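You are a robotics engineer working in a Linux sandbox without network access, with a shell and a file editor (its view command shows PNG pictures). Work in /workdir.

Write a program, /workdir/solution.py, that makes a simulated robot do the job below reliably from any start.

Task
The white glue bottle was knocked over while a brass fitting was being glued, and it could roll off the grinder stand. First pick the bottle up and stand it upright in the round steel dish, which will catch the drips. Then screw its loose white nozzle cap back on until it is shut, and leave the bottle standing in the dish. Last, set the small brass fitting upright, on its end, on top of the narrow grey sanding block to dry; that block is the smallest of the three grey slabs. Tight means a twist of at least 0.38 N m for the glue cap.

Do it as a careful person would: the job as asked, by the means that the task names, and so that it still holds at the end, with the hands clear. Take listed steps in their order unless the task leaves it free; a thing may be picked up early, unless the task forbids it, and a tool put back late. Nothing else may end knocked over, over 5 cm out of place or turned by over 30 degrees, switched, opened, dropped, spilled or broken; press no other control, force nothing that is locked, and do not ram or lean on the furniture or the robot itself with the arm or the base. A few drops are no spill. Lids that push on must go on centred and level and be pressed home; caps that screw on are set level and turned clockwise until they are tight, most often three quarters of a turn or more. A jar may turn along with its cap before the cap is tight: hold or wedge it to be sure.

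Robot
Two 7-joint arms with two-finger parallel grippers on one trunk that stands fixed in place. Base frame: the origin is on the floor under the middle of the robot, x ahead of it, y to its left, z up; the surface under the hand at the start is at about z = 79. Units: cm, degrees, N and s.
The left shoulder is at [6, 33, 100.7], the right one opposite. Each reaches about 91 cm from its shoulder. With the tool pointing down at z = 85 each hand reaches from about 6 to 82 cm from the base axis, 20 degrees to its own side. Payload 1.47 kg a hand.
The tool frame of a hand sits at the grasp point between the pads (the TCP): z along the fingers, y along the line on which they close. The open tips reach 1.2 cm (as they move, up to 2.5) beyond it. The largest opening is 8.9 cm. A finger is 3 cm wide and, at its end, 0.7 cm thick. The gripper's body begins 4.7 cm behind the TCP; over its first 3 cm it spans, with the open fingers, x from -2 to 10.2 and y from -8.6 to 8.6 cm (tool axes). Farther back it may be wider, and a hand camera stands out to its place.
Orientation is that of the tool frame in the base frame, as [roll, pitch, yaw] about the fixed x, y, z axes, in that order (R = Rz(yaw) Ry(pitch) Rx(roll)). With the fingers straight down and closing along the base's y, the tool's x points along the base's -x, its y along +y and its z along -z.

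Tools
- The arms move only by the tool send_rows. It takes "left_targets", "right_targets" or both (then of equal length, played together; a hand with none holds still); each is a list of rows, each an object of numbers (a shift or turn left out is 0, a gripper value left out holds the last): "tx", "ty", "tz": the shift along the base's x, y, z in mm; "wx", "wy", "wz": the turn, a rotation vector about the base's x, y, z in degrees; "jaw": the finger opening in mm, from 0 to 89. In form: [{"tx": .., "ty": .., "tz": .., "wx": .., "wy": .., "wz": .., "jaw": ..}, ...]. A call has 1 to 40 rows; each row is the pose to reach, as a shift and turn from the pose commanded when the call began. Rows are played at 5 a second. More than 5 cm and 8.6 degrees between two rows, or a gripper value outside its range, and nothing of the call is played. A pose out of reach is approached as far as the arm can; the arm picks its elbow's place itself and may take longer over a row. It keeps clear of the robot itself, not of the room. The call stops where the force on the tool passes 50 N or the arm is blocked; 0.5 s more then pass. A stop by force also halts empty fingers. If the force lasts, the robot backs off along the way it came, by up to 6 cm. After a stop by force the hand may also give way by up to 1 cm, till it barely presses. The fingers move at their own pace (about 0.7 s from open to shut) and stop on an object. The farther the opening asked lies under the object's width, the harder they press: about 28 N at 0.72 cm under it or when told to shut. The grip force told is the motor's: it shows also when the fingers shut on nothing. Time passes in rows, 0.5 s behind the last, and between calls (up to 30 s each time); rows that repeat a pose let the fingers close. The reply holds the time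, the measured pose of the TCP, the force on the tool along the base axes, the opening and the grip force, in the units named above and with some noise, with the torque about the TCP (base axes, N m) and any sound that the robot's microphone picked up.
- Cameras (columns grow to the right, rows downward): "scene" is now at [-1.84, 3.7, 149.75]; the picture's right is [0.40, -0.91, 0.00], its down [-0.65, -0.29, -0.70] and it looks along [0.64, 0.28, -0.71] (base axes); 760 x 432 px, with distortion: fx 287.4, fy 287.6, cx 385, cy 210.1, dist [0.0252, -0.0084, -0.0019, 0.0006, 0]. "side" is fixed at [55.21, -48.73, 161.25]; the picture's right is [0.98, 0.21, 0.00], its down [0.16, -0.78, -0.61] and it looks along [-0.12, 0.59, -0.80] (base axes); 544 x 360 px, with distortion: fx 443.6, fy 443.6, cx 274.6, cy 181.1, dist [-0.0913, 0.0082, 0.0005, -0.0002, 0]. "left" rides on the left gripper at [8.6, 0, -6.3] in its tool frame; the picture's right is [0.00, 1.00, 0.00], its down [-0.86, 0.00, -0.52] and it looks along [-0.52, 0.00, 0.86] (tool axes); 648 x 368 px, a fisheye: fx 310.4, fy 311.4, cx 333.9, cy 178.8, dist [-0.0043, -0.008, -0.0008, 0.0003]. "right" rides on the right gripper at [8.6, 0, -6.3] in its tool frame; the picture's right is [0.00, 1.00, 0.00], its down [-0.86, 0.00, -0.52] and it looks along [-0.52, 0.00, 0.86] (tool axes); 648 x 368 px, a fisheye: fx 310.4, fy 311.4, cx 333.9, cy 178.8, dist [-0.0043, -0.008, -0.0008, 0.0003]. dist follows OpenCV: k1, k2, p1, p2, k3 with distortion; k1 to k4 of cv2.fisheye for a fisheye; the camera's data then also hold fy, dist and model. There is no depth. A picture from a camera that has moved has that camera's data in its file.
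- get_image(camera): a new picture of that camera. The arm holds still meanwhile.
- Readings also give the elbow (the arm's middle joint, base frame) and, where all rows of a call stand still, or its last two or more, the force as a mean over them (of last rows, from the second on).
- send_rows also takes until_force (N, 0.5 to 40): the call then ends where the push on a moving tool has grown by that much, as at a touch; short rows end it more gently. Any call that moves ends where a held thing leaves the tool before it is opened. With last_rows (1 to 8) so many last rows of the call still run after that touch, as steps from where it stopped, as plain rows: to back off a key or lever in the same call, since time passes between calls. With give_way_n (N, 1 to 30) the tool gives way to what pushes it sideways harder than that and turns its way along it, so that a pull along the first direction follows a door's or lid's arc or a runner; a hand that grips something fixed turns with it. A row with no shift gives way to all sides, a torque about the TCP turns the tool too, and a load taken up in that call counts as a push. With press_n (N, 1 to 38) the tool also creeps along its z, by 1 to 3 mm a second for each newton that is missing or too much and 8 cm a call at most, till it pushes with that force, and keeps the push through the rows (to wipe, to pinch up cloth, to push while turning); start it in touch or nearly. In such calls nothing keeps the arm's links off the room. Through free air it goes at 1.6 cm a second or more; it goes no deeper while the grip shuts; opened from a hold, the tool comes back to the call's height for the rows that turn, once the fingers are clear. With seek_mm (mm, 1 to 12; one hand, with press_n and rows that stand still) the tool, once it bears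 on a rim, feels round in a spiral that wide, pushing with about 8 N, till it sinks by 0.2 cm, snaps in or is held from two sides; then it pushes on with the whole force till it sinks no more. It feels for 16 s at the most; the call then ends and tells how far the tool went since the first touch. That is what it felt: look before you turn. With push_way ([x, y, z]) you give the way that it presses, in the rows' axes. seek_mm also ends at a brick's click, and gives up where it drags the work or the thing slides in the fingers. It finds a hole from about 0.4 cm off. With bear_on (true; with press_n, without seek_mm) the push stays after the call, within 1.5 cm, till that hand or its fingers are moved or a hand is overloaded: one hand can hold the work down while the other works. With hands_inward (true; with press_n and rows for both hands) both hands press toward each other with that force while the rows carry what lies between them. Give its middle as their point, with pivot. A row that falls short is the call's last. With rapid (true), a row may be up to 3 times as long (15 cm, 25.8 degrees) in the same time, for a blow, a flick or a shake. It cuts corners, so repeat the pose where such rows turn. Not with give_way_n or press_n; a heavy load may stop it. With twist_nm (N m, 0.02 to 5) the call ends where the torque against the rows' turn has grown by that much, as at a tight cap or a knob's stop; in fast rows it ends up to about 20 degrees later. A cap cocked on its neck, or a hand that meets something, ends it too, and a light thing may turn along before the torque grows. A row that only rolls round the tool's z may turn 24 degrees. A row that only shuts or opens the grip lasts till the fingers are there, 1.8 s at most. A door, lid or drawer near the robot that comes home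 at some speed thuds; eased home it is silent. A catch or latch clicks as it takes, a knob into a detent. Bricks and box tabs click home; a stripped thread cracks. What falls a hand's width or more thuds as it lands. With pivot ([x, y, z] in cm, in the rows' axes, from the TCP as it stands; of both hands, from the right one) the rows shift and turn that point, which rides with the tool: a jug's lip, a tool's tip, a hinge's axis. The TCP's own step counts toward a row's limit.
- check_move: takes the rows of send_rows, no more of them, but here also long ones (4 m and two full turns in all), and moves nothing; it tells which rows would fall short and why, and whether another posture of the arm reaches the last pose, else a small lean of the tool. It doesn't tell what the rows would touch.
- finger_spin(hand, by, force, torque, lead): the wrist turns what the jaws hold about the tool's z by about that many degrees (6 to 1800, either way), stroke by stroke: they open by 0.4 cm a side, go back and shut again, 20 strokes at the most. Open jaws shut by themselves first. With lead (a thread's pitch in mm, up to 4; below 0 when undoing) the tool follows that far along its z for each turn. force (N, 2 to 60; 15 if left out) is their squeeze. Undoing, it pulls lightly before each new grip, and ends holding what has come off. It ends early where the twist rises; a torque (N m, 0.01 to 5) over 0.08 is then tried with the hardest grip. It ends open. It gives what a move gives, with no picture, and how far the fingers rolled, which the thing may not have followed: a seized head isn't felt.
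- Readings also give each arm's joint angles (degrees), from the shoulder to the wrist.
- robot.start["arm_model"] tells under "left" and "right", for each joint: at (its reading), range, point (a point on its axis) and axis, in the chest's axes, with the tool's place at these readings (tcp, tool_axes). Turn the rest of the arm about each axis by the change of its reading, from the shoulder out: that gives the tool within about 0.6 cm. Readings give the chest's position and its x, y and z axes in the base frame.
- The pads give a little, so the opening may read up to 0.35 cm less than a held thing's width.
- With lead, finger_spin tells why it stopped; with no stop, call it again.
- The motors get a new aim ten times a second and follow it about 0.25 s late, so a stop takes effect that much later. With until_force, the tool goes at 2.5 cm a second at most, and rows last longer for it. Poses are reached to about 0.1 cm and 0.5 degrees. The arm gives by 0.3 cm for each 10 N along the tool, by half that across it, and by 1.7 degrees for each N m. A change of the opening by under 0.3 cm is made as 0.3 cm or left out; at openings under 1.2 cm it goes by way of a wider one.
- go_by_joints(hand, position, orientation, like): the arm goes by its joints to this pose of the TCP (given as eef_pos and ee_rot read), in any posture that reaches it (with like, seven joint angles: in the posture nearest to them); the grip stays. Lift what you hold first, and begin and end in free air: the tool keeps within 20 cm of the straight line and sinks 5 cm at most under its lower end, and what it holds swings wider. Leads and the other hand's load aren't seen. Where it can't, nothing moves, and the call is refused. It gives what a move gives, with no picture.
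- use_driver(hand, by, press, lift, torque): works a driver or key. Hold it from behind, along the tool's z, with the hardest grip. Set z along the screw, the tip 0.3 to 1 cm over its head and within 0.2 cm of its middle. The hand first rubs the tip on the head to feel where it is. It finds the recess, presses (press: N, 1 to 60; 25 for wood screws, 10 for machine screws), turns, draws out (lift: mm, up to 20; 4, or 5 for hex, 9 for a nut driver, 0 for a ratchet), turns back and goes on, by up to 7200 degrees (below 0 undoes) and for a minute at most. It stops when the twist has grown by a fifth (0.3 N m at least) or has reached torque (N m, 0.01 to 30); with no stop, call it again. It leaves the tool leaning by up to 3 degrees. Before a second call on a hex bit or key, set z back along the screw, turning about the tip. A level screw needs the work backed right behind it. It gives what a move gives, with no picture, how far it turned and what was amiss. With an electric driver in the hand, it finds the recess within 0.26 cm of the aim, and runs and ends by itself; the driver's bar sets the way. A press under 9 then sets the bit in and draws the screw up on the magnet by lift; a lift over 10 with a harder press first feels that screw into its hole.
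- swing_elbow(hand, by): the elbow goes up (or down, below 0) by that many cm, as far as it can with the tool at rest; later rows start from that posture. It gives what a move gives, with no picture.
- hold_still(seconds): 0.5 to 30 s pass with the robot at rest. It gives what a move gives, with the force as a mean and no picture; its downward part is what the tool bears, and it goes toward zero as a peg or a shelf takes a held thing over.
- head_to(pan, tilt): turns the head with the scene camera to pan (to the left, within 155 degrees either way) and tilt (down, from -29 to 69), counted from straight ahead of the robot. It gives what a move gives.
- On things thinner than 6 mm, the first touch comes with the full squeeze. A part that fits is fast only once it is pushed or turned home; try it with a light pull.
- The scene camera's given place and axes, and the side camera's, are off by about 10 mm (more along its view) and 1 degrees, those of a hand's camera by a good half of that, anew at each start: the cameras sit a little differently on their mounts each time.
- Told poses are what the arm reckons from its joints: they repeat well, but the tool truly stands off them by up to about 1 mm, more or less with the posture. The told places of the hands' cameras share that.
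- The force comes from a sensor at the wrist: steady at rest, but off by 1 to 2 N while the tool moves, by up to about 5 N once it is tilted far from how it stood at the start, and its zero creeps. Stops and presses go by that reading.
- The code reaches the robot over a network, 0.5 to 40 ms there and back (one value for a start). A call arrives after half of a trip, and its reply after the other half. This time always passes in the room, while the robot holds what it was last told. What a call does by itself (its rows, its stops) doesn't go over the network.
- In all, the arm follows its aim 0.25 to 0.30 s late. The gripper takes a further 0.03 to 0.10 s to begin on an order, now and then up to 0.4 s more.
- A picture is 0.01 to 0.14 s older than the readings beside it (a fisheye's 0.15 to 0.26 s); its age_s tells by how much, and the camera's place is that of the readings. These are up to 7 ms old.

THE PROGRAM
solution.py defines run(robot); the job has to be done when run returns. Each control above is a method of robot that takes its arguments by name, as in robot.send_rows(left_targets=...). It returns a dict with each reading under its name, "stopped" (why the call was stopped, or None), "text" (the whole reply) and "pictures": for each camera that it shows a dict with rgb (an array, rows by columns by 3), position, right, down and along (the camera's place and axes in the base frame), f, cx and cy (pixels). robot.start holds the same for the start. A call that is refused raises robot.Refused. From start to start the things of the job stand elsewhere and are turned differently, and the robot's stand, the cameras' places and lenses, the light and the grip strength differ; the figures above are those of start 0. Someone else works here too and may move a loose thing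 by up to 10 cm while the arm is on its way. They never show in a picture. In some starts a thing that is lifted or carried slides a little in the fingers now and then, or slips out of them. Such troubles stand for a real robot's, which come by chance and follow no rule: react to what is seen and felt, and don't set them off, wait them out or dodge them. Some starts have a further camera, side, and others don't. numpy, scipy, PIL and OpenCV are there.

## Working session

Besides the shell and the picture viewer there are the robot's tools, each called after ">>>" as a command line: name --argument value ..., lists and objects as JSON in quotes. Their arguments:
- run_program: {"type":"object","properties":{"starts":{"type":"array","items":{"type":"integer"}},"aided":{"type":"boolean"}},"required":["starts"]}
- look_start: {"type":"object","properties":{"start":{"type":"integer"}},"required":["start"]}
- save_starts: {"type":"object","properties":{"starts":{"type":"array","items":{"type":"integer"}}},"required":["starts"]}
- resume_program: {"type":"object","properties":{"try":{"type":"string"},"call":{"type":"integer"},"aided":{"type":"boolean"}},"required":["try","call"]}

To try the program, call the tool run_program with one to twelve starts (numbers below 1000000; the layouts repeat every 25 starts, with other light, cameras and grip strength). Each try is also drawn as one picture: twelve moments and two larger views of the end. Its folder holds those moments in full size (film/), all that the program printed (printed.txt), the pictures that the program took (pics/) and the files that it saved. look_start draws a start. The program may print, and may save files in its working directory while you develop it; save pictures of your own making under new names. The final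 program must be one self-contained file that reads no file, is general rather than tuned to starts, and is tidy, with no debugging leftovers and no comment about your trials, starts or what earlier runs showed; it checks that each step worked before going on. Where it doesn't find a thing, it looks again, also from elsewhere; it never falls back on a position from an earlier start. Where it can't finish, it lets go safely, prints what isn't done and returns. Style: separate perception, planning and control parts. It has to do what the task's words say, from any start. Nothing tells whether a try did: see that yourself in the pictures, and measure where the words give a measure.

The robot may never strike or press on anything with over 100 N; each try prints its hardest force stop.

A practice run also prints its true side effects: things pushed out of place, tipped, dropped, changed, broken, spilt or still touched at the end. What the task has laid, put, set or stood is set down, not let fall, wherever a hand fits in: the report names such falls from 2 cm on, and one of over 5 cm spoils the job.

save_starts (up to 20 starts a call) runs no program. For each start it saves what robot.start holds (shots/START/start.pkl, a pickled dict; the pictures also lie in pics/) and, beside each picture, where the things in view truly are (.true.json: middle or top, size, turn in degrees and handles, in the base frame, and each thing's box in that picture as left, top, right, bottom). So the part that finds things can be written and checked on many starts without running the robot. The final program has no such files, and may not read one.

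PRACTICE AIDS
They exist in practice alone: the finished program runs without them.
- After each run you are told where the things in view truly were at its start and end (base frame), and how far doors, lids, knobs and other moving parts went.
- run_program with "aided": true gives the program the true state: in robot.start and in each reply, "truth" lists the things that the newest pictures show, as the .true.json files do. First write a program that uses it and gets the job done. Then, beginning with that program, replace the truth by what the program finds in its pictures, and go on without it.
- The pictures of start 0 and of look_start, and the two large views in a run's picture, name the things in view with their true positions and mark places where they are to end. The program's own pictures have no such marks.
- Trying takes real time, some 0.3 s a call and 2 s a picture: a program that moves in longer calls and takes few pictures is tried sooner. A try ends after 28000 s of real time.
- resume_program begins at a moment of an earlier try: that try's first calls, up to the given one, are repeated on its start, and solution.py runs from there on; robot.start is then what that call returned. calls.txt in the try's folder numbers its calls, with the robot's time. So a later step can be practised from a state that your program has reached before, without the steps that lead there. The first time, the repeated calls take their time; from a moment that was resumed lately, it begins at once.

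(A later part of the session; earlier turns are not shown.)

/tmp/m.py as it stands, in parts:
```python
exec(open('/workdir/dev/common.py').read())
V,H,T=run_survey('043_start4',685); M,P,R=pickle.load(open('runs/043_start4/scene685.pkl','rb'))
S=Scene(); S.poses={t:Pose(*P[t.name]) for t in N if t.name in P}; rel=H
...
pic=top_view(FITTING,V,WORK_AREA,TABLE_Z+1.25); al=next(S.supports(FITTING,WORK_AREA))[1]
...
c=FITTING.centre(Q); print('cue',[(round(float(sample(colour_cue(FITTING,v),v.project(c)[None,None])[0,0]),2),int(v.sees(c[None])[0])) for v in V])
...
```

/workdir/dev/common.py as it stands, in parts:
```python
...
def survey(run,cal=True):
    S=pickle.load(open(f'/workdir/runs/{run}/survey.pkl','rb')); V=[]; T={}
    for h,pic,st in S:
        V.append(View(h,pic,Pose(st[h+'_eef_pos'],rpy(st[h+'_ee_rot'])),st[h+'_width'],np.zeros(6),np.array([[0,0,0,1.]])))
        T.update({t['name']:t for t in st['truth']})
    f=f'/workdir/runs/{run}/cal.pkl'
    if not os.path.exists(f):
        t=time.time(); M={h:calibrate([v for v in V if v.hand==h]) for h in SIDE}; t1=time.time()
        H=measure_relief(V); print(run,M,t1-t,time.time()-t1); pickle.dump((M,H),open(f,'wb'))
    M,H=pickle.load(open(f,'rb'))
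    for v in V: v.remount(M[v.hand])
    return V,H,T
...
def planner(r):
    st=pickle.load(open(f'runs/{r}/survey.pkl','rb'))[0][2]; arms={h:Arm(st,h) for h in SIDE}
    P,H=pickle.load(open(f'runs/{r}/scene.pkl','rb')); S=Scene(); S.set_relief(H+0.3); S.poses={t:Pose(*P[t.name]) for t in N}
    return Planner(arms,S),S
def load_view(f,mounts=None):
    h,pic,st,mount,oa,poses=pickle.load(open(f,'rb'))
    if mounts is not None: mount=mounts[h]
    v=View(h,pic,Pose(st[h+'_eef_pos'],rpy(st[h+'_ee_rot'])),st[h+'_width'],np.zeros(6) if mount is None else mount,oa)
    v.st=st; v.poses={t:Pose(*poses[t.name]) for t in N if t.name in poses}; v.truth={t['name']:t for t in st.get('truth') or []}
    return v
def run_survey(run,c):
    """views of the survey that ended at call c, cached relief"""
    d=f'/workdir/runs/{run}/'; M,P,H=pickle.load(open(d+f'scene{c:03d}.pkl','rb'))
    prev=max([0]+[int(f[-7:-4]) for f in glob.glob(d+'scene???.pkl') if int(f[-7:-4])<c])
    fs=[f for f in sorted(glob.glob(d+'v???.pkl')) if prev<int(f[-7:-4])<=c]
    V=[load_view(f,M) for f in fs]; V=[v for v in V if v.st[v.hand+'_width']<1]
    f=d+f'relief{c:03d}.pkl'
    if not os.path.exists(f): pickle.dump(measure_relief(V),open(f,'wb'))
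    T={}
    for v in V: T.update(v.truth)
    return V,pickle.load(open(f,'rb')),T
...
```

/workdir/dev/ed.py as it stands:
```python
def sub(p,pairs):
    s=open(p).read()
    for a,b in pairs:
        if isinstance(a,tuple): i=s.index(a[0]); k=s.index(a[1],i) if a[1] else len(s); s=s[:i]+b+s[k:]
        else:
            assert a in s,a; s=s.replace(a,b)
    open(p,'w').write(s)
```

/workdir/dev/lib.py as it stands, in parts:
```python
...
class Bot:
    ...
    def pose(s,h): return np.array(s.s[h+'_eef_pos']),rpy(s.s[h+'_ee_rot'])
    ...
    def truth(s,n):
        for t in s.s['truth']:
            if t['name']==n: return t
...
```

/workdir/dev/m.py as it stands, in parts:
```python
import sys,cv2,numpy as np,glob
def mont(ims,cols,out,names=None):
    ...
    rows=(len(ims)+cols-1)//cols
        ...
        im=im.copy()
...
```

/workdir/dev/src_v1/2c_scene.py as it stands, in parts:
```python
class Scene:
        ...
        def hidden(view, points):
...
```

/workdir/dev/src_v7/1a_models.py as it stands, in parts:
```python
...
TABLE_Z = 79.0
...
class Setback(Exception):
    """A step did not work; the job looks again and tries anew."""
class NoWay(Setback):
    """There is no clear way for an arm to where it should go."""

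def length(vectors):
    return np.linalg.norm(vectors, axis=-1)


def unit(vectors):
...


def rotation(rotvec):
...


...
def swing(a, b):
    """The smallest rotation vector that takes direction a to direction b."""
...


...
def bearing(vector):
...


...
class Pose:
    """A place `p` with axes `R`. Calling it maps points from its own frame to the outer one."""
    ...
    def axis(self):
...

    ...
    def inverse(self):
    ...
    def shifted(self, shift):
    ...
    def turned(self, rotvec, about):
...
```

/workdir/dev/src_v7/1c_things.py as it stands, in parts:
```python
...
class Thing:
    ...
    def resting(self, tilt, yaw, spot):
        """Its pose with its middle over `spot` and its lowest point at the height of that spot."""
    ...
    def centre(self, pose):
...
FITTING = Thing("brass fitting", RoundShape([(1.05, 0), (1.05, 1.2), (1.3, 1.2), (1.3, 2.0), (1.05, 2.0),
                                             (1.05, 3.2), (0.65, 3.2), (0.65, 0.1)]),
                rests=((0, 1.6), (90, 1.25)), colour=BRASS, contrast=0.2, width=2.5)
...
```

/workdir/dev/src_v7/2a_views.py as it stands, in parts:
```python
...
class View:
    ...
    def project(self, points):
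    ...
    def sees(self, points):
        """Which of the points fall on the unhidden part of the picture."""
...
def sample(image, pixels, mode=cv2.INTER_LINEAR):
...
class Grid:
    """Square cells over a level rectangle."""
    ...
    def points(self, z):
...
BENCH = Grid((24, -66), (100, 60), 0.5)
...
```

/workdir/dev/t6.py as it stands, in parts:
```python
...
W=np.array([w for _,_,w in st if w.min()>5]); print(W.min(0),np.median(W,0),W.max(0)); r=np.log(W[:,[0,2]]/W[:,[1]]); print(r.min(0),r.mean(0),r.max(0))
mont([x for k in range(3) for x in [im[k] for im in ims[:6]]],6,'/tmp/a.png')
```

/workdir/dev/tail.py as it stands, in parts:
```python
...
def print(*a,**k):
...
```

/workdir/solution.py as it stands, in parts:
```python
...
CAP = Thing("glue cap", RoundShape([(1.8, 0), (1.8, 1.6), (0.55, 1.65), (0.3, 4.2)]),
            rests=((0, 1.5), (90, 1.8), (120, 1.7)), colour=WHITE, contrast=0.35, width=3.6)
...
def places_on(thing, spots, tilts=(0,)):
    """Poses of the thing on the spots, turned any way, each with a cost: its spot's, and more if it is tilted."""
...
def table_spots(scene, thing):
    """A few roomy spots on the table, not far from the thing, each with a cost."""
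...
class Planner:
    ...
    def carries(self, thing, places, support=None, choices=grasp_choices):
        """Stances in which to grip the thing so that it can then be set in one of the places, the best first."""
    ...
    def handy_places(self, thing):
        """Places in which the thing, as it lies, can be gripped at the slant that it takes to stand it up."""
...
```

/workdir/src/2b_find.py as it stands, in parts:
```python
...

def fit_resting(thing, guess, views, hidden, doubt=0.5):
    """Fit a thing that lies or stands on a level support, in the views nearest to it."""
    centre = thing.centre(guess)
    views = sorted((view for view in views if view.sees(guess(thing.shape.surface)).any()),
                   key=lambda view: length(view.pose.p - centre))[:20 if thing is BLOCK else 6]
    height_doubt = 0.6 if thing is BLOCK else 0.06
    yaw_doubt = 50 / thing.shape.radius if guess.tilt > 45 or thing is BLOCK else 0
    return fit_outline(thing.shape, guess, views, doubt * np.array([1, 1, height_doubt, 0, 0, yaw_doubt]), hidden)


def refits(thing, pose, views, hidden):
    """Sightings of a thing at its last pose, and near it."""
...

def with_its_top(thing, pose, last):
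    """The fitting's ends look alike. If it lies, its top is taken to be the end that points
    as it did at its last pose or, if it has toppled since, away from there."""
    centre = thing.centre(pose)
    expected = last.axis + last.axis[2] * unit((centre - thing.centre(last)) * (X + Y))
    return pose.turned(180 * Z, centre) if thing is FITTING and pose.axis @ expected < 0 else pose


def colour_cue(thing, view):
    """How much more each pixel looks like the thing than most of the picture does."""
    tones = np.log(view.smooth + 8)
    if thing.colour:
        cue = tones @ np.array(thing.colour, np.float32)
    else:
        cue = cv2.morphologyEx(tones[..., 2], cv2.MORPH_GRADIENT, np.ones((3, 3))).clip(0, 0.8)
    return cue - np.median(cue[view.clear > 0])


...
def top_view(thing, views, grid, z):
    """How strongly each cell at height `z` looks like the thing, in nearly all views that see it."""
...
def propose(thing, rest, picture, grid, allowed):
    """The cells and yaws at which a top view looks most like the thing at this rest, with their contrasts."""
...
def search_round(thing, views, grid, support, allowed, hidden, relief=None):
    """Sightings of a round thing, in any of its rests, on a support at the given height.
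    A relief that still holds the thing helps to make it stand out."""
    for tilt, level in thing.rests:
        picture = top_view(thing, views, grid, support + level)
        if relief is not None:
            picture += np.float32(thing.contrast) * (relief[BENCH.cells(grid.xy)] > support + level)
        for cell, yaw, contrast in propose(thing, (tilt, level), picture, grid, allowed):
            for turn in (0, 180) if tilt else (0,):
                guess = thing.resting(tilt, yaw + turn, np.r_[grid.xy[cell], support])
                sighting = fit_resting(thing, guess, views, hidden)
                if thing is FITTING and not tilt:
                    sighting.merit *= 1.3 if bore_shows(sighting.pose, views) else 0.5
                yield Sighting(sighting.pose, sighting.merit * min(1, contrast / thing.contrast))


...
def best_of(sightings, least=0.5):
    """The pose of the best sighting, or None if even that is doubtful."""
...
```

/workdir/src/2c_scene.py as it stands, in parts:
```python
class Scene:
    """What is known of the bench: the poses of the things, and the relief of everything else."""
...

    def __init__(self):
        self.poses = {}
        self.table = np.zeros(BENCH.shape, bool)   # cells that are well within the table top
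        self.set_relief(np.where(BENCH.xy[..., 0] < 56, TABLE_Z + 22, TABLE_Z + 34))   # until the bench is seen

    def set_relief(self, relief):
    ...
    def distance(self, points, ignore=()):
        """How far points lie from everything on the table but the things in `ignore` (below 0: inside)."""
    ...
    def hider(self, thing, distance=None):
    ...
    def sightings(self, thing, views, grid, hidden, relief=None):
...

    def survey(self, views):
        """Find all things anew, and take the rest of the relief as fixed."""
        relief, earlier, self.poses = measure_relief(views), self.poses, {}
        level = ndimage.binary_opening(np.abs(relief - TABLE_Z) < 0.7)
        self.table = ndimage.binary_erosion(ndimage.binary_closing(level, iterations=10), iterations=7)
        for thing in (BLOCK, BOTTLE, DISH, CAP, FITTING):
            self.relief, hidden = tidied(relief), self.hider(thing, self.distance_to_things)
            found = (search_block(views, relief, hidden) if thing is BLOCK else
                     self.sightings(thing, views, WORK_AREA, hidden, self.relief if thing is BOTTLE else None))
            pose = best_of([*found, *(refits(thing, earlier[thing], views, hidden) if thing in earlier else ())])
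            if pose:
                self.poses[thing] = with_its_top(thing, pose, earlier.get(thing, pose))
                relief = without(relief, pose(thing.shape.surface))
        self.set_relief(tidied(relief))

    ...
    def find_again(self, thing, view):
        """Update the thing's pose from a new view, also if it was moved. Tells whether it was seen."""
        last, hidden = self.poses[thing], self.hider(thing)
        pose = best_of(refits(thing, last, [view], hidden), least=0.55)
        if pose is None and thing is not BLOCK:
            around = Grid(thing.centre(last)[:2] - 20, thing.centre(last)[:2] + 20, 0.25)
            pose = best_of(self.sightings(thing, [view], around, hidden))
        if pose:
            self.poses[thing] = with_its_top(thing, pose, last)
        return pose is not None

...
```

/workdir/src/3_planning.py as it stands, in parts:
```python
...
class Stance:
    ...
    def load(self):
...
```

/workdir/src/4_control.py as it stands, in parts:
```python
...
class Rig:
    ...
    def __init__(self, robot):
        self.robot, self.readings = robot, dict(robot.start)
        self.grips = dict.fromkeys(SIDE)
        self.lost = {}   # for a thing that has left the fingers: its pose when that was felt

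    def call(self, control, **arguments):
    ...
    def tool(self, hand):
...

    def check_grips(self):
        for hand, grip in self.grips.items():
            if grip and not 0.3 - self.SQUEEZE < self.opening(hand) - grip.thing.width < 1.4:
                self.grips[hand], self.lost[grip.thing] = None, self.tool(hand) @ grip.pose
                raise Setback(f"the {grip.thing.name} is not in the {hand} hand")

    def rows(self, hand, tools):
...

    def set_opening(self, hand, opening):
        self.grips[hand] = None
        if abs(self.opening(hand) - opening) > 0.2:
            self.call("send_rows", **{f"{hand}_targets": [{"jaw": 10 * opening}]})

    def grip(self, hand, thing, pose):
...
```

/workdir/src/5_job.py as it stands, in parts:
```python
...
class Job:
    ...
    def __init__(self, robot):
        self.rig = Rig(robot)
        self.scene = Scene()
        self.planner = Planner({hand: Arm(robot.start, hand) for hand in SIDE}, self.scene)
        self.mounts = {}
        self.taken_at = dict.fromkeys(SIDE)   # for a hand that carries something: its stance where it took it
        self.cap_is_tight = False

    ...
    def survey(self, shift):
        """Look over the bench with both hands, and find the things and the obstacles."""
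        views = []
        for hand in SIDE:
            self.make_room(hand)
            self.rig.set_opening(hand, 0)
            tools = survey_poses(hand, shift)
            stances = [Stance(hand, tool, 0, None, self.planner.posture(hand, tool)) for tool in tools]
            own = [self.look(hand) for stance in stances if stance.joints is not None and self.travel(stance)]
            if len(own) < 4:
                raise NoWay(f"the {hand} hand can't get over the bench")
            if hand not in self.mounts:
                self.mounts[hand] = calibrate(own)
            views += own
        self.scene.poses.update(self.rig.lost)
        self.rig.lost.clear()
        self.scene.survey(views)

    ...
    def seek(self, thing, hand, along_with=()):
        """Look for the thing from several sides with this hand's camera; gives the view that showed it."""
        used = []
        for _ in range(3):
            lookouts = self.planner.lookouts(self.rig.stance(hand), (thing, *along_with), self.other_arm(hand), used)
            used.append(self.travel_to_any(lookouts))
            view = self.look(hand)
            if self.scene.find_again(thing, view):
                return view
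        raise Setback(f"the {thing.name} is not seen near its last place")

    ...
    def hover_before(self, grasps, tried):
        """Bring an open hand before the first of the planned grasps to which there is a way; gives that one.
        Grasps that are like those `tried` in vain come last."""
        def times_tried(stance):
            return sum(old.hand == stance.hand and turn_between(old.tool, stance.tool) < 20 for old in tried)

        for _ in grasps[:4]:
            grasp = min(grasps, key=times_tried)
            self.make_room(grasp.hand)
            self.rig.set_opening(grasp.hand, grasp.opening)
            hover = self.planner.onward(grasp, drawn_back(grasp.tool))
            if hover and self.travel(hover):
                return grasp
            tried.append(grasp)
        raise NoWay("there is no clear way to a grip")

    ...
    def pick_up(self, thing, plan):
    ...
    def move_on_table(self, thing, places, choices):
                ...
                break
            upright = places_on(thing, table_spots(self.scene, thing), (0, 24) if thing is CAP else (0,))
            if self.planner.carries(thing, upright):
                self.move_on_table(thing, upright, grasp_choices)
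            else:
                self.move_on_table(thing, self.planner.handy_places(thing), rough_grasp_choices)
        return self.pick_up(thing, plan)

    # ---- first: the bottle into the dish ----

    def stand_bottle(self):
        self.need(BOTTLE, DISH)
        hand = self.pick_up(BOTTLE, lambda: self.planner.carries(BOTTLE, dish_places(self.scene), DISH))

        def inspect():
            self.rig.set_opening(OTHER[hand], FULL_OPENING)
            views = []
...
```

```bash
cd /workdir
cat > /tmp/m4.py <<'E'
exec(open('/workdir/dev/common.py').read())
seen=set()
for d in sorted(glob.glob('/workdir/runs/*/'),reverse=True):
    sc=sorted(glob.glob(d+'scene???.pkl'))
    if not sc or int(d.split('/')[-2][:3])<16: continue
    for g in sorted(glob.glob(d+'v*.pkl')):
        try: h,pic,st,*_=pickle.load(open(g,'rb'))
        except Exception: continue
        t=[x for x in st.get('truth') or [] if x['name']=='brass fitting']
        if not t or abs(t[0]['tilt']-90)>3 or abs(t[0]['centre'][2]-80.2)>0.2 or st[h+'_width']<3: continue
        t=t[0]; dist=length(np.array(pic['position'])-t['centre']); key=(d,tuple(np.round(t['centre'])),dist//8)
        if not 13<dist<34 or key in seen: continue
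        seen.add(key); v=load_view(g); S=Scene(); S.set_relief(pickle.load(open(sc[-1],'rb'))[2]*0); S.poses={k:p for k,p in v.poses.items() if k is not FITTING}
        hid=S.hider(FITTING); c=np.array(t['centre']); grid=Grid(c[:2]-8,c[:2]+8,0.25); ty=t['yaw']+90; w=lambda a:round((a-ty+90)%180-90)
        pr=propose(FITTING,FITTING.rests[1],top_view(FITTING,[v],grid,TABLE_Z+1.25),grid,np.ones(grid.shape,bool))
        if not pr: print(g[14:],round(dist),'no proposal'); continue
        cell,yaw,con=pr[0]; out=[]
        for turn in (0,45,90,135):
            s=fit_resting(FITTING,FITTING.resting(90,yaw+turn,np.r_[grid.xy[cell],TABLE_Z]),[v],hid); out.append(f"{s.merit:.2f}/{w(bearing(s.pose.axis))}")
        wrong=[s for e in (40,65,90,115,140) for s in refits(FITTING,FITTING.resting(90,ty+e,np.r_[c[:2]+0.3,TABLE_Z]),[v],hid) if abs(w(bearing(s.pose.axis)))>15]
        print(g[14:-4],f"d{dist:.0f} con{con:.2f} yaw{w(yaw)} |",*out,f"| wrong refit {max([s.merit for s in wrong]+[0]):.2f}",flush=True)
E
OMP_NUM_THREADS=1 timeout 570 python3 /tmp/m4.py 2>&1 | sed 's/_start/s/' | tail -40
```

```text
043s7/v214 d33 con0.21 yaw-8 | 0.55/13 0.55/76 0.44/90 0.46/-35 | wrong refit 0.57
043s7/v219 d19 con0.24 yaw-38 | 0.39/-65 0.62/1 0.39/55 0.50/-89 | wrong refit 0.57
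043s7/v222 d25 con0.25 yaw-8 | 0.65/0 0.28/84 0.54/76 0.43/-28 | wrong refit 0.56
043s7/v242 d25 con0.31 yaw0 | 0.62/5 0.66/6 0.55/45 0.50/-39 | wrong refit 0.47
043s7/v248 d21 con0.21 yaw0 | 0.76/1 0.39/79 0.39/-70 0.43/-72 | wrong refit 0.54
043s7/v625 d15 con0.25 yaw-3 | 0.57/0 0.39/-1 0.37/-80 0.42/-65 | wrong refit 0.37
043s7/v644 d32 con0.18 yaw32 | 0.91/22 0.44/-80 0.45/-44 0.77/20 | wrong refit 0.77
043s7/v649 d18 con0.26 yaw32 | 0.85/21 0.42/78 0.45/-68 0.83/21 | wrong refit 0.84
043s7/v653.pkl 15 no proposal
043s7/v656 d21 con0.27 yaw32 | 0.62/15 0.51/19 0.49/-75 0.59/21 | wrong refit 0.50
043s5/v1087 d21 con0.24 yaw5 | 0.81/0 0.48/79 0.41/90 0.52/-78 | wrong refit 0.55
043s5/v212 d31 con0.18 yaw-79 | 0.51/-43 0.54/-12 0.62/21 0.44/46 | wrong refit 0.63
043s5/v216 d19 con0.28 yaw11 | 0.75/2 0.39/50 0.41/-52 0.75/2 | wrong refit 0.43
043s5/v234 d25 con0.28 yaw0 | 0.78/0 0.75/1 0.46/-87 0.38/-31 | wrong refit 0.44
043s4/v221 d29 con0.24 yaw-2 | 0.81/0 0.51/82 0.51/78 0.31/-44 | wrong refit 0.57
043s4/v227 d21 con0.24 yaw-2 | 0.89/0 0.37/72 0.53/76 0.40/-74 | wrong refit 0.54
043s13/v1028 d21 con0.19 yaw47 | 0.29/89 0.45/-89 0.52/-71 0.64/-1 | wrong refit 0.46
043s13/v254 d33 con0.20 yaw11 | 0.58/17 0.57/79 0.48/-79 0.40/-59 | wrong refit 0.58
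043s13/v258 d26 con0.27 yaw-19 | 0.74/0 0.46/26 0.44/44 0.46/-40 | wrong refit 0.44
043s13/v264 d21 con0.21 yaw11 | 0.61/-1 0.62/-89 0.44/89 0.48/-70 | wrong refit 0.60
043s13/v455 d21 con0.20 yaw43 | 0.55/80 0.46/-90 0.45/-89 0.72/-1 | wrong refit 0.56
042s5/v295 d21 con0.21 yaw11 | 0.64/1 0.45/-90 0.45/-90 0.58/-69 | wrong refit 0.66
035s15/v467 d21 con0.21 yaw48 | 0.51/78 0.58/79 0.43/-70 0.64/0 | wrong refit 0.61
034s2/v114.pkl 32 no proposal
034s2/v127.pkl 31 no proposal
034s2/v141.pkl 23 no proposal
034s2/v217.pkl 15 no proposal
018s3/v406 d21 con0.24 yaw4 | 0.83/0 0.54/-89 0.53/-89 0.53/-59 | wrong refit 0.56
017s24/v378 d22 con0.19 yaw-11 | 0.53/-1 0.47/-83 0.58/74 0.51/-71 | wrong refit 0.63
017s24/v468 d22 con0.22 yaw-49 | 0.44/-66 0.86/-1 0.88/-1 0.45/-67 | wrong refit 0.58
017s19/v451 d21 con0.20 yaw-1 | 0.83/0 0.46/88 0.48/79 0.37/-58 | wrong refit 0.54
017s1/v368 d22 con0.20 yaw-5 | 0.72/-2 0.50/84 0.45/90 0.43/-88 | wrong refit 0.55
017s1/v457 d22 con0.21 yaw20 | 0.60/19 0.38/-71 0.38/-66 0.44/-65 | wrong refit 0.54
```

```bash
cd /workdir
cat > /tmp/m5.py <<'E'
exec(open('/workdir/dev/common.py').read())
L=['043_start7/v214','043_start7/v219','043_start7/v649','043_start5/v212','043_start13/v264','043_start13/v455','042_start5/v295','035_start15/v467','017_start24/v378','017_start1/v457']
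cols=[]
for n in L:
    v=load_view(f'runs/{n}.pkl'); c=np.array(v.truth['brass fitting']['centre']); ray=unit(c-v.pose.p)
    patch=c+Grid((-3,-3),(3,3),0.047).points(0)@rotation(swing(Z,ray)).T; px=v.project(patch)
    rgb=sample(v.rgb.astype(np.float32),px)[...,::-1]; t=np.log(v.smooth+8)
    g=lambda w,k:np.repeat(np.clip(60+k*(lambda a:a-np.median(a))(sample(t@np.float32(w),px)),0,255)[...,None],3,-1)
    cols.append(np.vstack([rgb*1.3,g((-1,2,-1),300),g((0,1,-1),300),g((-.5,1.5,-1),300)]).clip(0,255).astype(np.uint8))
cv2.imwrite('/tmp/a.png',np.hstack(cols))
E
python3 /tmp/m5.py; sed -n 1,75p src/2a_views.py
```

```text
# ======================================================================================
# Perception: cameras, the relief of the bench, and finding the things
# ======================================================================================

class View:
    """One picture of a hand camera, with the means to go between pixels and places."""

    def __init__(self, hand, picture, tool, opening, mount, other_arm):
        axes = np.array([picture[name] for name in ("right", "down", "along")]).T
        self.hand = hand
        self.tool = tool
        self.other_arm = other_arm
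        self.told = Pose(picture["position"], Rotation.from_matrix(axes).as_matrix())
        self.focal = np.array([picture["f"], picture["fy"]])
        self.centre = np.array([picture["cx"], picture["cy"]])
        self.lens = np.r_[picture["dist"][::-1], 1.0]
        self.rgb = np.ascontiguousarray(picture["rgb"], np.uint8)
        self.smooth = cv2.GaussianBlur(self.rgb.astype(np.float32), (0, 0), 0.7)
        self.remount(mount)
        self.clear = (length(self.pixels() - self.centre) < 1.02 * self.focal[0]).astype(np.uint8)
        self.hide_fingers(opening)

    def remount(self, mount):
        """Correct the told camera pose by `mount`: a turn and a shift in the camera's own axes."""
        self.pose = self.told @ Pose(mount[3:], rotation(mount[:3]))

    def pixels(self):
        return np.indices(self.rgb.shape[:2])[::-1].transpose(1, 2, 0)

    def project(self, points):
        local = (points - self.pose.p) @ self.pose.R
        radius = length(local[..., :2]) + 1e-9
        angle = np.arctan2(radius, local[..., 2])
        bent = angle * np.polyval(self.lens, np.minimum(angle, 1.3) ** 2)
        return local[..., :2] * (bent / radius)[..., None] * self.focal + self.centre

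    def own_rays(self, pixels):
        """Directions of pixels in the camera's own axes."""
        offset = (pixels - self.centre) / self.focal
        angle = bent = length(offset)
        for _ in range(5):
            angle = bent / np.polyval(self.lens, angle ** 2)
        return np.concatenate([unit(offset) * np.sin(angle)[..., None], np.cos(angle)[..., None]], -1)

    def sees(self, points):
        """Which of the points fall on the unhidden part of the picture."""
        column, row = np.moveaxis(np.rint(self.project(points)).astype(int), -1, 0)
        rows, columns = self.clear.shape
        inside = (row >= 0) & (row < rows) & (column >= 0) & (column < columns)
        return inside & (self.clear[row * inside, column * inside] > 0)

    def hide_fingers(self, opening):
        tip = finger_reach(opening)
        for side in (-1, 1):
            for inner, outer, far, near in ((-0.1, 1.3, 0.2, -3), (-0.1, 1.8, -2.2, -6), (-0.7, 2.6, -4.6, -8)):
                across = side * (opening / 2 + np.array([inner, outer]))
                box = self.tool(list(itertools.product((-1.7, 1.7), across, (tip + far, tip + near))))
                cv2.fillConvexPoly(self.clear, cv2.convexHull(np.rint(self.project(box)).astype(np.int32)), 0)


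def sample(image, pixels, mode=cv2.INTER_LINEAR):
    return cv2.remap(image, pixels.astype(np.float32), None, mode)


def calibrate(views):
    """The mount error of one camera: features must meet in space, most of them on the table."""
    sift = cv2.SIFT_create(contrastThreshold=0.015)
    features = []
    for view in views:
        mask = cv2.erode(view.clear, np.ones((11, 11), np.uint8))
        points, marks = sift.detectAndCompute(cv2.cvtColor(view.rgb, cv2.COLOR_RGB2GRAY), mask)
        if len(points) > 20:
            features.append((view, view.own_rays(np.array([point.pt for point in points]) - 0.25), marks))
    matches = []
    for (a, rays_a, marks_a), (b, rays_b, marks_b) in itertools.combinations(features, 2):
```

View /tmp/a.png

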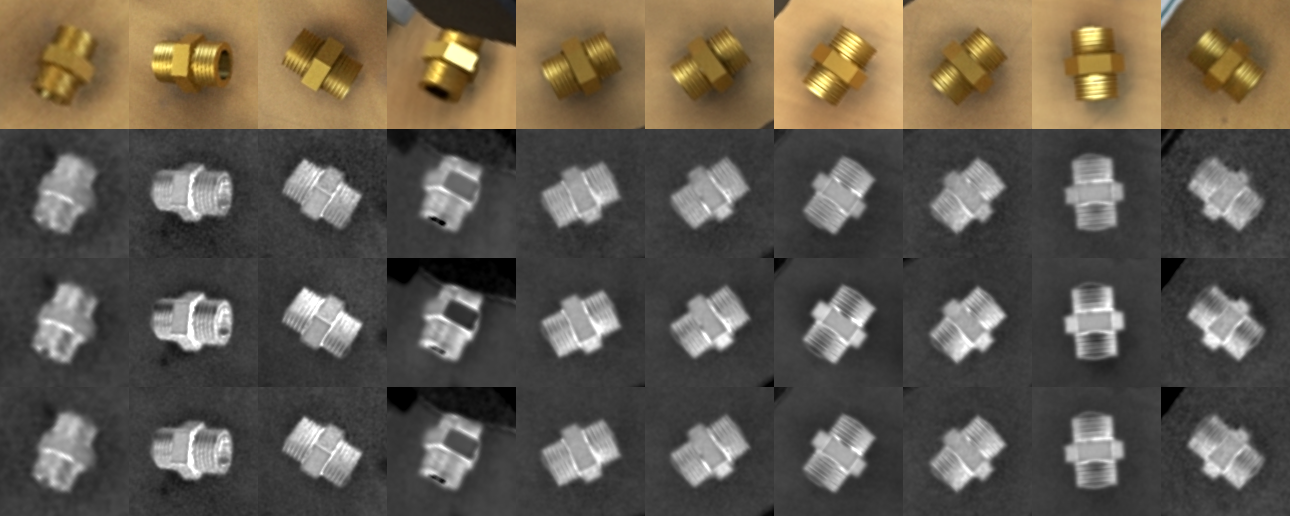

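```bash
cd /workdir; cat > dev/lying.py <<'E'
exec(open('/workdir/dev/common.py').read())
import copy
HOVERS='043_start7/v214 043_start7/v219 043_start7/v222 043_start7/v242 043_start7/v248 043_start7/v625 043_start7/v644 043_start7/v649 043_start5/v1087 043_start5/v212 043_start5/v216 043_start5/v234 043_start4/v221 043_start4/v227 043_start13/v1028 043_start13/v254 043_start13/v258 043_start13/v264 043_start13/v455 042_start5/v295 042_start5/v299 035_start15/v467 035_start15/v471 018_start3/v406 017_start24/v378 017_start24/v468 017_start19/v451 017_start1/v368 017_start1/v457'.split()
SURVEYS=[('043_start13',349),('043_start13',444),('043_start4',685),('043_start4',755),('017_start24',459),('017_start1',535),('017_start1',358),('021_start17',417),('043_start7',615)]
def cases():
    for n in HOVERS:
        v=load_view(f'/workdir/runs/{n}.pkl'); S=Scene(); S.set_relief(np.zeros(BENCH.shape)); S.poses={k:p for k,p in v.poses.items() if k is not FITTING}
        yield n.replace('_start','s'),[v],S,v.truth['brass fitting']
    for run,c in SURVEYS:
        d=f'/workdir/runs/{run}/'; M,P,H=pickle.load(open(d+f'scene{c:03d}.pkl','rb')); num=lambda s:int(s.split('/v')[-1][:-4])
        V=[load_view(g,M) for g in [g for g in sorted(glob.glob(d+'v*.pkl'),key=num) if num(g)<=c][-20:]]; T={}
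        for v in V: T.update(v.truth)
        S=Scene(); S.poses={k:Pose(*P[k.name]) for k in N if k.name in P and k is not FITTING}; S.relief=np.maximum(H+0.3,TABLE_Z)
        yield f"{run.replace('_start','s')}/S{c}",[v for v in V if v.st[v.hand+'_width']<1],S,T['brass fitting']
E
cat > /tmp/m6.py <<'E'
exec(open('/workdir/dev/lying.py').read())
def tinted(view):
    view=copy.copy(view); view.smooth=np.dstack([50+200*colour_cue(FITTING,view).clip(0,0.4)]*3); return view
for n,V,S,t in cases():
    hid=S.hider(FITTING,S.distance_to_things); c=np.array(t['centre']); grid=Grid(c[:2]-8,c[:2]+8,0.25); ty=t['yaw']+90; w=lambda a:round((a-ty+90)%180-90)
    cell,yaw,con=propose(FITTING,FITTING.rests[1],top_view(FITTING,V,grid,TABLE_Z+1.25),grid,np.ones(grid.shape,bool))[0]; W=[tinted(v) for v in V]; out=[]
    for turn in (0,45,90,135):
        s=fit_resting(FITTING,FITTING.resting(90,yaw+turn,np.r_[grid.xy[cell],TABLE_Z]),W,hid); out.append((round(float(s.merit),2),w(bearing(s.pose.axis)),round(float(length(FITTING.centre(s.pose)-c)),1)))
    wrong=[s for e in (40,65,90,115,140) for s in refits(FITTING,FITTING.resting(90,ty+e,np.r_[c[:2]+0.3,TABLE_Z]),W,hid)]
    b=max(out); wrong=[s.merit for s in wrong if abs((w(bearing(s.pose.axis))-b[1]+90)%180-90)>15]
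    print(n,'best',*b,'first',out[0][1],f"wrong {max(wrong+[0]):.2f}",flush=True)
E
OMP_NUM_THREADS=1 timeout 570 python3 /tmp/m6.py 2>&1 | paste - - | column -t -s $'\t'
```

```text
bash: column: command not found
```

```bash
cd /workdir; OMP_NUM_THREADS=1 timeout 570 python3 /tmp/m6.py > /tmp/m6.txt 2>&1; cat /tmp/m6.txt | sed 's/best //;s/first/f/;s/wrong/w/'
```

```text
043s7/v214 0.61 1 0.1 f 1 w 0.50
043s7/v219 0.47 3 0.1 f -19 w 0.34
043s7/v222 0.51 1 0.1 f 1 w 0.50
043s7/v242 0.52 3 0.1 f 3 w 0.43
043s7/v248 0.52 0 0.1 f 0 w 0.48
043s7/v625 0.54 -1 0.1 f -1 w 0.50
043s7/v644 0.59 21 0.2 f 21 w 0.48
043s7/v649 0.67 19 0.1 f 19 w 0.48
043s5/v1087 0.59 0 0.1 f 0 w 0.31
043s5/v212 0.56 10 0.2 f 83 w 0.52
043s5/v216 0.62 0 0.1 f 0 w 0.44
043s5/v234 0.62 0 0.1 f 0 w 0.50
043s4/v221 0.64 1 0.2 f 1 w 0.45
043s4/v227 0.58 -2 0.1 f -2 w 0.40
043s13/v1028 0.74 0 0.2 f 30 w 0.44
043s13/v254 0.69 5 0.1 f 5 w 0.46
043s13/v258 0.61 1 0.1 f 1 w 0.46
043s13/v264 0.56 -3 0.2 f -2 w 0.45
043s13/v455 0.7 2 0.1 f 2 w 0.53
042s5/v295 0.66 0 0.1 f 1 w 0.45
042s5/v299 0.66 0 0.1 f 0 w 0.46
035s15/v467 0.68 0 0.2 f 0 w 0.55
035s15/v471 0.69 1 0.2 f 0 w 0.44
018s3/v406 0.61 -2 0.2 f -2 w 0.38
017s24/v378 0.6 0 0.1 f 0 w 0.39
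017s24/v468 0.63 1 0.2 f 1 w 0.42
017s19/v451 0.47 89 0.9 f -1 w 0.37
017s1/v368 0.59 2 0.2 f 2 w 0.50
017s1/v457 0.52 -66 0.7 f 20 w 0.50
043s13/S349 0.61 4 0.1 f 3 w 0.42
043s13/S444 0.65 2 0.1 f 2 w 0.45
043s4/S685 0.62 -21 0.1 f -21 w 0.44
043s4/S755 0.67 -22 0.1 f -22 w 0.48
017s24/S459 0.68 0 0.1 f -32 w 0.44
017s1/S535 0.68 23 0.2 f 23 w 0.56
017s1/S358 0.65 0 0.2 f 0 w 0.45
021s17/S417 0.62 8 0.2 f 8 w 0.46
043s7/S615 0.66 0 0.1 f 0 w 0.46
```

```bash
cd /workdir; cat > /tmp/e.py <<'E'
exec(open('dev/ed.py').read())
sub('src/2b_find.py',[
('''def fit_resting(thing, guess''','''def fit_silhouette(guess, views, hidden):
    """Shift and turn the lying fitting until it covers the brass in the views.
    Its edges alone, with their threads and glints, don't tell which way it points."""
    centre, sights, brass = FITTING.centre(guess), [], []
    for view in views:
        patch = centre + Grid((-3, -3), (3, 3), 0.15).points(0) @ rotation(swing(Z, unit(centre - view.pose.p))).T
        patch = patch[view.sees(patch) & ~hidden(view, patch)]
        if len(patch):
            cue = sample(colour_cue(FITTING, view), view.project(patch)[None])[0]
            brass.append(np.interp(cue - np.median(cue), (0.4 * FITTING.contrast, 1.1 * FITTING.contrast), (0, 1)))
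            sights.append(patch + np.linspace(-1.8, 1.8, 10)[:, None, None] * unit(patch - view.pose.p))
    if not sights:
        return guess
    sights, brass = np.hstack(sights), np.hstack(brass)

    def moved(change):
        return guess.turned(((45 * change[2] + 90) % 180 - 90) * Z, centre).shifted(np.r_[change[:2], 0])

    def misfit(change):
        gaps = FITTING.shape.distance(moved(change).inverse()(sights)).min(0)
        return np.interp(gaps, (-0.15, 0.15), (1, 0)) - brass

    def slopes(change):
        return np.transpose([5 * (misfit(change + step) - misfit(change - step)) for step in 0.1 * np.eye(3)])

    fits = [least_squares(misfit, [0, 0, turn], slopes, method="lm", max_nfev=8) for turn in range(4)]
    return moved(min(fits, key=lambda fit: fit.cost).x)


def fit_resting(thing, guess'''),
('''    height_doubt = 0.6''','''    if thing is FITTING and guess.tilt > 45:
        guess, doubt = fit_silhouette(guess, views[:3], hidden), 0.12
    height_doubt = 0.6''')])
E
python3 /tmp/e.py; cat > /tmp/m7.py <<'E'
exec(open('/workdir/dev/lying.py').read())
for n,V,S,t in cases():
    hid=S.hider(FITTING,S.distance_to_things); c=np.array(t['centre']); grid=Grid(c[:2]-8,c[:2]+8,0.25); ty=t['yaw']+90; w=lambda a:round((a-ty+90)%180-90)
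    t0=time.time(); ss=list(S.sightings(FITTING,V,grid,hid)); dt=time.time()-t0; b=max(ss,key=lambda s:s.merit)
    r=[refits(FITTING,FITTING.resting(90,ty+e,np.r_[c[:2]+0.6,TABLE_Z]),V,hid)[0] for e in (20,70,115)]
    print(n,f"{b.merit:.2f} t{b.pose.tilt:.0f} {w(bearing(b.pose.axis))} {length(FITTING.centre(b.pose)-c):.1f} up{max([s.merit for s in ss if s.pose.tilt<45]+[0]):.2f}",[w(bearing(s.pose.axis)) for s in r],f"{dt:.0f}s",flush=True)
E
OMP_NUM_THREADS=1 timeout 570 python3 /tmp/m7.py 2>&1 | tail -40
```

```text
Traceback (most recent call last):
  File "/tmp/m7.py", line 4, in <module>
    t0=time.time(); ss=list(S.sightings(FITTING,V,grid,hid)); dt=time.time()-t0; b=max(ss,key=lambda s:s.merit)
                       ~~~~^^^^^^^^^^^^^^^^^^^^^^^^^^^^^^^^^
  File "<string>", line 819, in sightings
  File "<string>", line 725, in search_round
  File "<string>", line 628, in fit_resting
  File "<string>", line 599, in fit_silhouette
  File "<string>", line 789, in <lambda>
  File "<string>", line 785, in hides
ValueError: operands could not be broadcast together with shapes (36,1,1) (41,41,3) 
```

```bash
cd /workdir; cat > /tmp/e.py <<'E'
exec(open('dev/ed.py').read())
sub('src/2b_find.py',[
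('''    centre, sights, brass = FITTING.centre(guess), [], []
''','''    centre, sights, brass = FITTING.centre(guess), [], []
    square = Grid((-3, -3), (3, 3), 0.15).points(0).reshape(-1, 3)
'''),
('''centre + Grid((-3, -3), (3, 3), 0.15).points(0) @ rotation''','''centre + square @ rotation''')])
E
python3 /tmp/e.py; OMP_NUM_THREADS=1 timeout 570 python3 /tmp/m7.py 2>&1 | tail -40
```

```text
043s7/v214 0.81 t90 0 0.1 up0.25 [1, -1, -1] 1s
043s7/v219 0.62 t90 1 0.1 up0.23 [1, -2, 1] 1s
043s7/v222 0.67 t90 1 0.2 up0.22 [1, 0, 0] 1s
043s7/v242 0.73 t90 1 0.2 up0.15 [6, 0, 0] 1s
043s7/v248 0.82 t90 1 0.1 up0.29 [1, 0, 0] 1s
043s7/v625 0.65 t90 0 0.2 up0.22 [0, 0, 1] 1s
043s7/v644 0.84 t90 22 0.1 up0.27 [21, 22, 22] 1s
043s7/v649 0.84 t90 21 0.1 up0.18 [21, 22, 22] 1s
043s5/v1087 0.85 t90 0 0.1 up0.22 [1, -1, -1] 1s
043s5/v212 0.72 t90 1 0.1 up0.20 [-18, 0, -18] 1s
043s5/v216 0.71 t90 2 0.4 up0.22 [1, 1, 1] 1s
043s5/v234 0.79 t90 0 0.1 up0.22 [1, 1, 1] 1s
043s4/v221 0.84 t90 0 0.2 up0.25 [0, -1, -1] 1s
043s4/v227 0.91 t90 -1 0.1 up0.24 [0, 0, 0] 1s
043s13/v1028 0.67 t90 -1 0.5 up0.26 [-1, -3, -3] 1s
043s13/v254 0.75 t90 0 0.1 up0.25 [1, -1, -1] 1s
043s13/v258 0.76 t90 0 0.2 up0.14 [0, 0, 0] 1s
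043s13/v264 0.62 t90 -1 0.5 up0.15 [-1, -2, -2] 1s
043s13/v455 0.70 t90 -3 0.4 up0.19 [-1, -1, -1] 1s
042s5/v295 0.79 t90 0 0.2 up0.20 [0, 0, 0] 1s
042s5/v299 0.72 t90 1 0.1 up0.25 [0, 0, 0] 1s
035s15/v467 0.74 t90 0 0.2 up0.21 [0, 0, 0] 1s
035s15/v471 0.70 t90 1 0.2 up0.27 [1, 1, 1] 1s
018s3/v406 0.85 t90 0 0.1 up0.30 [0, 0, 0] 1s
017s24/v378 0.60 t90 2 0.3 up0.23 [3, 0, 0] 1s
017s24/v468 0.86 t90 -1 0.2 up0.22 [0, 0, 0] 1s
017s19/v451 0.78 t90 0 0.2 up0.24 [0, -1, -1] 1s
017s1/v368 0.73 t90 -2 0.4 up0.24 [-1, -1, -1] 1s
017s1/v457 0.77 t90 21 0.1 up0.30 [21, 21, 21] 1s
043s13/S349 0.56 t90 1 0.1 up0.22 [3, 0, 1] 3s
043s13/S444 0.56 t90 2 0.1 up0.22 [1, 0, 0] 3s
043s4/S685 0.58 t90 -20 0.1 up0.26 [-21, -21, -21] 2s
043s4/S755 0.58 t90 -23 0.2 up0.20 [-23, -23, -22] 2s
017s24/S459 0.74 t90 0 0.2 up0.26 [2, 2, 2] 2s
017s1/S535 0.52 t90 17 0.2 up0.21 [20, 18, 23] 2s
017s1/S358 0.57 t90 5 0.2 up0.23 [3, 4, 4] 2s
021s17/S417 0.59 t90 0 0.2 up0.22 [-20, -5, -5] 3s
043s7/S615 0.73 t90 1 0.1 up0.19 [1, 0, 0] 2s
```

```bash
cd /workdir; cat > /tmp/e.py <<'E'
exec(open('dev/ed.py').read())
sub('src/1a_models.py',[
('''def length(vectors):''','''class NoGrip(Setback):
    """No hand can grip a thing, as it lies, in the way that is needed."""


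def length(vectors):''')])
sub('src/2b_find.py',[
('hidden), 0.12\n','hidden), 0.05\n'),
(('def with_its_top','def colour_cue'),'''def with_its_top(fitting, released):
    """The fitting's ends look alike. If it lies, its top is taken to be the end that points as it did
    when it was `released` from the fingers or, if it has toppled since, away from there."""
    centre = FITTING.centre(fitting)
    expected = released.axis + released.axis[2] * unit((centre - FITTING.centre(released)) * (X + Y))
    return fitting.turned(180 * Z, centre) if fitting.axis @ expected < 0 else fitting


'''),
('for turn in (0, 180) if tilt else (0,):','for turn in (0, 180) if tilt and thing is not FITTING else (0,):')])
sub('src/2c_scene.py',[
('''    def __init__(self):
        self.poses = {}
''','''    def __init__(self, released):
        self.poses, self.released = {}, released
'''),
('''    def survey(self, views):''','''    def note(self, thing, pose):
        self.poses[thing] = with_its_top(pose, self.released.get(thing, pose)) if thing is FITTING else pose

    def survey(self, views):'''),
('''            pose = best_of([*found, *(refits(thing, earlier[thing], views, hidden) if thing in earlier else ())])
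''','''            found = [*found, *(refits(thing, earlier[thing], views, hidden) if thing in earlier else ())]
            pose = best_of(found, least=0.35 if thing is FITTING else 0.5)   # little else has the colour of brass
'''),
('self.poses[thing] = with_its_top(thing, pose, earlier.get(thing, pose))','self.note(thing, pose)'),
('self.poses[thing] = with_its_top(thing, pose, last)','self.note(thing, pose)')])
sub('src/4_control.py',[
('''        self.lost = {}   # for a thing that has left the fingers: its pose when that was felt
''','''        self.released = {}   # the pose in which each thing last left the fingers
'''),
('''    def check_grips(self):''','''    def end_grip(self, hand):
        grip, self.grips[hand] = self.grips[hand], None
        if grip:
            self.released[grip.thing] = self.tool(hand) @ grip.pose

    def check_grips(self):'''),
('self.grips[hand], self.lost[grip.thing] = None, self.tool(hand) @ grip.pose','self.end_grip(hand)'),
('''    def set_opening(self, hand, opening):
        self.grips[hand] = None
''','''    def set_opening(self, hand, opening):
        self.end_grip(hand)
''')])
sub('src/5_job.py',[
('''        self.scene.poses.update(self.rig.lost)
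        self.rig.lost.clear()
''',''),
('self.scene = Scene()','self.scene = Scene(self.rig.released)'),
('''        raise NoWay("there is no clear way to a grip")''','''        raise NoWay("there is no clear way to a grip") if grasps else NoGrip("there is no room for a grip")'''),
(('''        for _ in range(3):
            if plan():''','''    # ---- first'''),'''        for _ in range(5):
            with suppress(NoGrip):   # from close by it may turn out to lie otherwise
                if plan():
                    return self.pick_up(thing, plan)
                upright = places_on(thing, table_spots(self.scene, thing), (0, 24) if thing is CAP else (0,))
                if self.planner.carries(thing, upright):
                    self.move_on_table(thing, upright, grasp_choices)
                else:
                    self.move_on_table(thing, self.planner.handy_places(thing), rough_grasp_choices)
        raise Setback(f"there is no room to grip the {thing.name}")

''')])
E
python3 /tmp/e.py; sed -i 's/Scene()/Scene({})/g' dev/common.py dev/lying.py /tmp/m2.py /tmp/l.py; ./build.sh; awk 'length>120' solution.py
OMP_NUM_THREADS=1 timeout 570 python3 /tmp/m7.py 2>&1 | awk '{printf "%s/%s/%s/%s  ", $2,$3,$4,$5} END{print ""}'
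```

```text
0.79/t90/1/0.1  0.62/t90/1/0.1  0.61/t90/0/0.2  0.76/t90/2/0.1  0.80/t90/1/0.1  0.53/t90/0/0.2  0.84/t90/23/0.1  0.86/t90/21/0.1  0.83/t90/1/0.1  0.70/t90/0/0.1  0.82/t90/1/0.1  0.86/t90/-1/0.1  0.81/t90/-1/0.2  0.88/t90/-1/0.1  0.73/t90/0/0.2  0.69/t90/1/0.1  0.75/t90/0/0.2  0.81/t90/0/0.2  0.83/t90/0/0.1  0.77/t90/0/0.2  0.74/t90/1/0.1  0.75/t90/0/0.2  0.72/t90/1/0.2  0.84/t90/0/0.1  0.76/t90/0/0.1  0.88/t90/-1/0.2  0.80/t90/0/0.2  0.81/t90/0/0.2  0.73/t90/22/0.1  0.55/t90/0/0.1  0.60/t90/0/0.1  0.58/t90/-20/0.1  0.57/t90/-23/0.1  0.73/t90/0/0.2  0.52/t90/22/0.2  0.57/t90/2/0.2  0.45/t90/-6/0.1  0.74/t90/0/0.1  
```

```bash
cd /workdir; cat > /tmp/m8.py <<'E'
exec(open('/workdir/dev/common.py').read())
seen=set(); rows=[]; t0=time.time()
for d in sorted(glob.glob('/workdir/runs/*/'),reverse=True):
    if int(d.split('/')[-2][:3])<16: continue
    for g in sorted(glob.glob(d+'v*.pkl')):
        if time.time()-t0>520: break
        try: h,pic,st,*_=pickle.load(open(g,'rb'))
        except Exception: continue
        t=[x for x in st.get('truth') or [] if x['name']=='brass fitting']
        if not t or t[0]['tilt'] not in(0,180) or round(t[0]['centre'][2],1) not in (80.6,87.6) or st[h+'_width']<3: continue
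        t=t[0]; dist=length(np.array(pic['position'])-t['centre']); key=(d,tuple(np.round(t['centre'])),dist//12)
        if not dist<36 or key in seen: continue
        v=load_view(g); c=np.array(t['centre'])
        if not v.sees(c+np.array([[0,0,1.6],[0,0,-1.6],[1,1,0],[-1,-1,0]])).all(): continue
        seen.add(key); S=Scene({}); S.set_relief(np.zeros(BENCH.shape)); S.poses={k:p for k,p in v.poses.items() if k is not FITTING}
        ss=list(S.sightings(FITTING,[v],Grid(c[:2]-8,c[:2]+8,0.25),S.hider(FITTING)))
        up=max([s.merit for s in ss if s.pose.tilt<45]+[0]); ly=max([s.merit for s in ss if s.pose.tilt>45]+[0]); rows.append((up,ly))
        if ly>up-0.1 and ly>0.4: print(g[14:],round(dist),c[2],round(up,2),round(ly,2),flush=True)
r=np.array(rows); print(len(r),'up',np.percentile(r[:,0],[5,25,50]),'lying',np.percentile(r[:,1],[50,75,95,100]))
E
OMP_NUM_THREADS=1 timeout 575 python3 /tmp/m8.py 2>&1 | tail -25
```

```text
042_start68107/v083.pkl 26 80.6 0.14 0.52
035_start9/v316.pkl 12 80.6 0.29 0.54
035_start4/v319.pkl 11 80.6 0.35 0.47
035_start2/v084.pkl 26 80.6 0.15 0.43
035_start2/v199.pkl 18 80.6 0.14 0.43
034_start9/v147.pkl 12 80.6 0.31 0.5
023_start10/v331.pkl 11 80.6 0.31 0.5
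023_start1/v302.pkl 17 80.6 0.16 0.44
023_start0/v202.pkl 11 80.6 0.33 0.43
022_start23/v203.pkl 11 80.6 0.25 0.49
022_start22/v207.pkl 11 80.6 0.3 0.48
022_start20/v203.pkl 11 80.6 0.32 0.41
021_start18/v082.pkl 26 80.6 0.13 0.46
021_start16/v082.pkl 26 80.6 0.13 0.42
020_start14/v141.pkl 20 80.6 0.17 0.45
020_start11/v190.pkl 11 80.6 0.31 0.41
018_start19/v084.pkl 26 80.6 0.14 0.44
017_start19/v081.pkl 26 80.6 0.11 0.41
017_start19/v363.pkl 12 80.6 0.29 0.44
017_start1/v228.pkl 20 80.6 0.25 0.57
016_start19/v081.pkl 26 80.6 0.13 0.43
180 up [0.13 0.77 0.86] lying [0.41 0.44 0.5  0.57]
```

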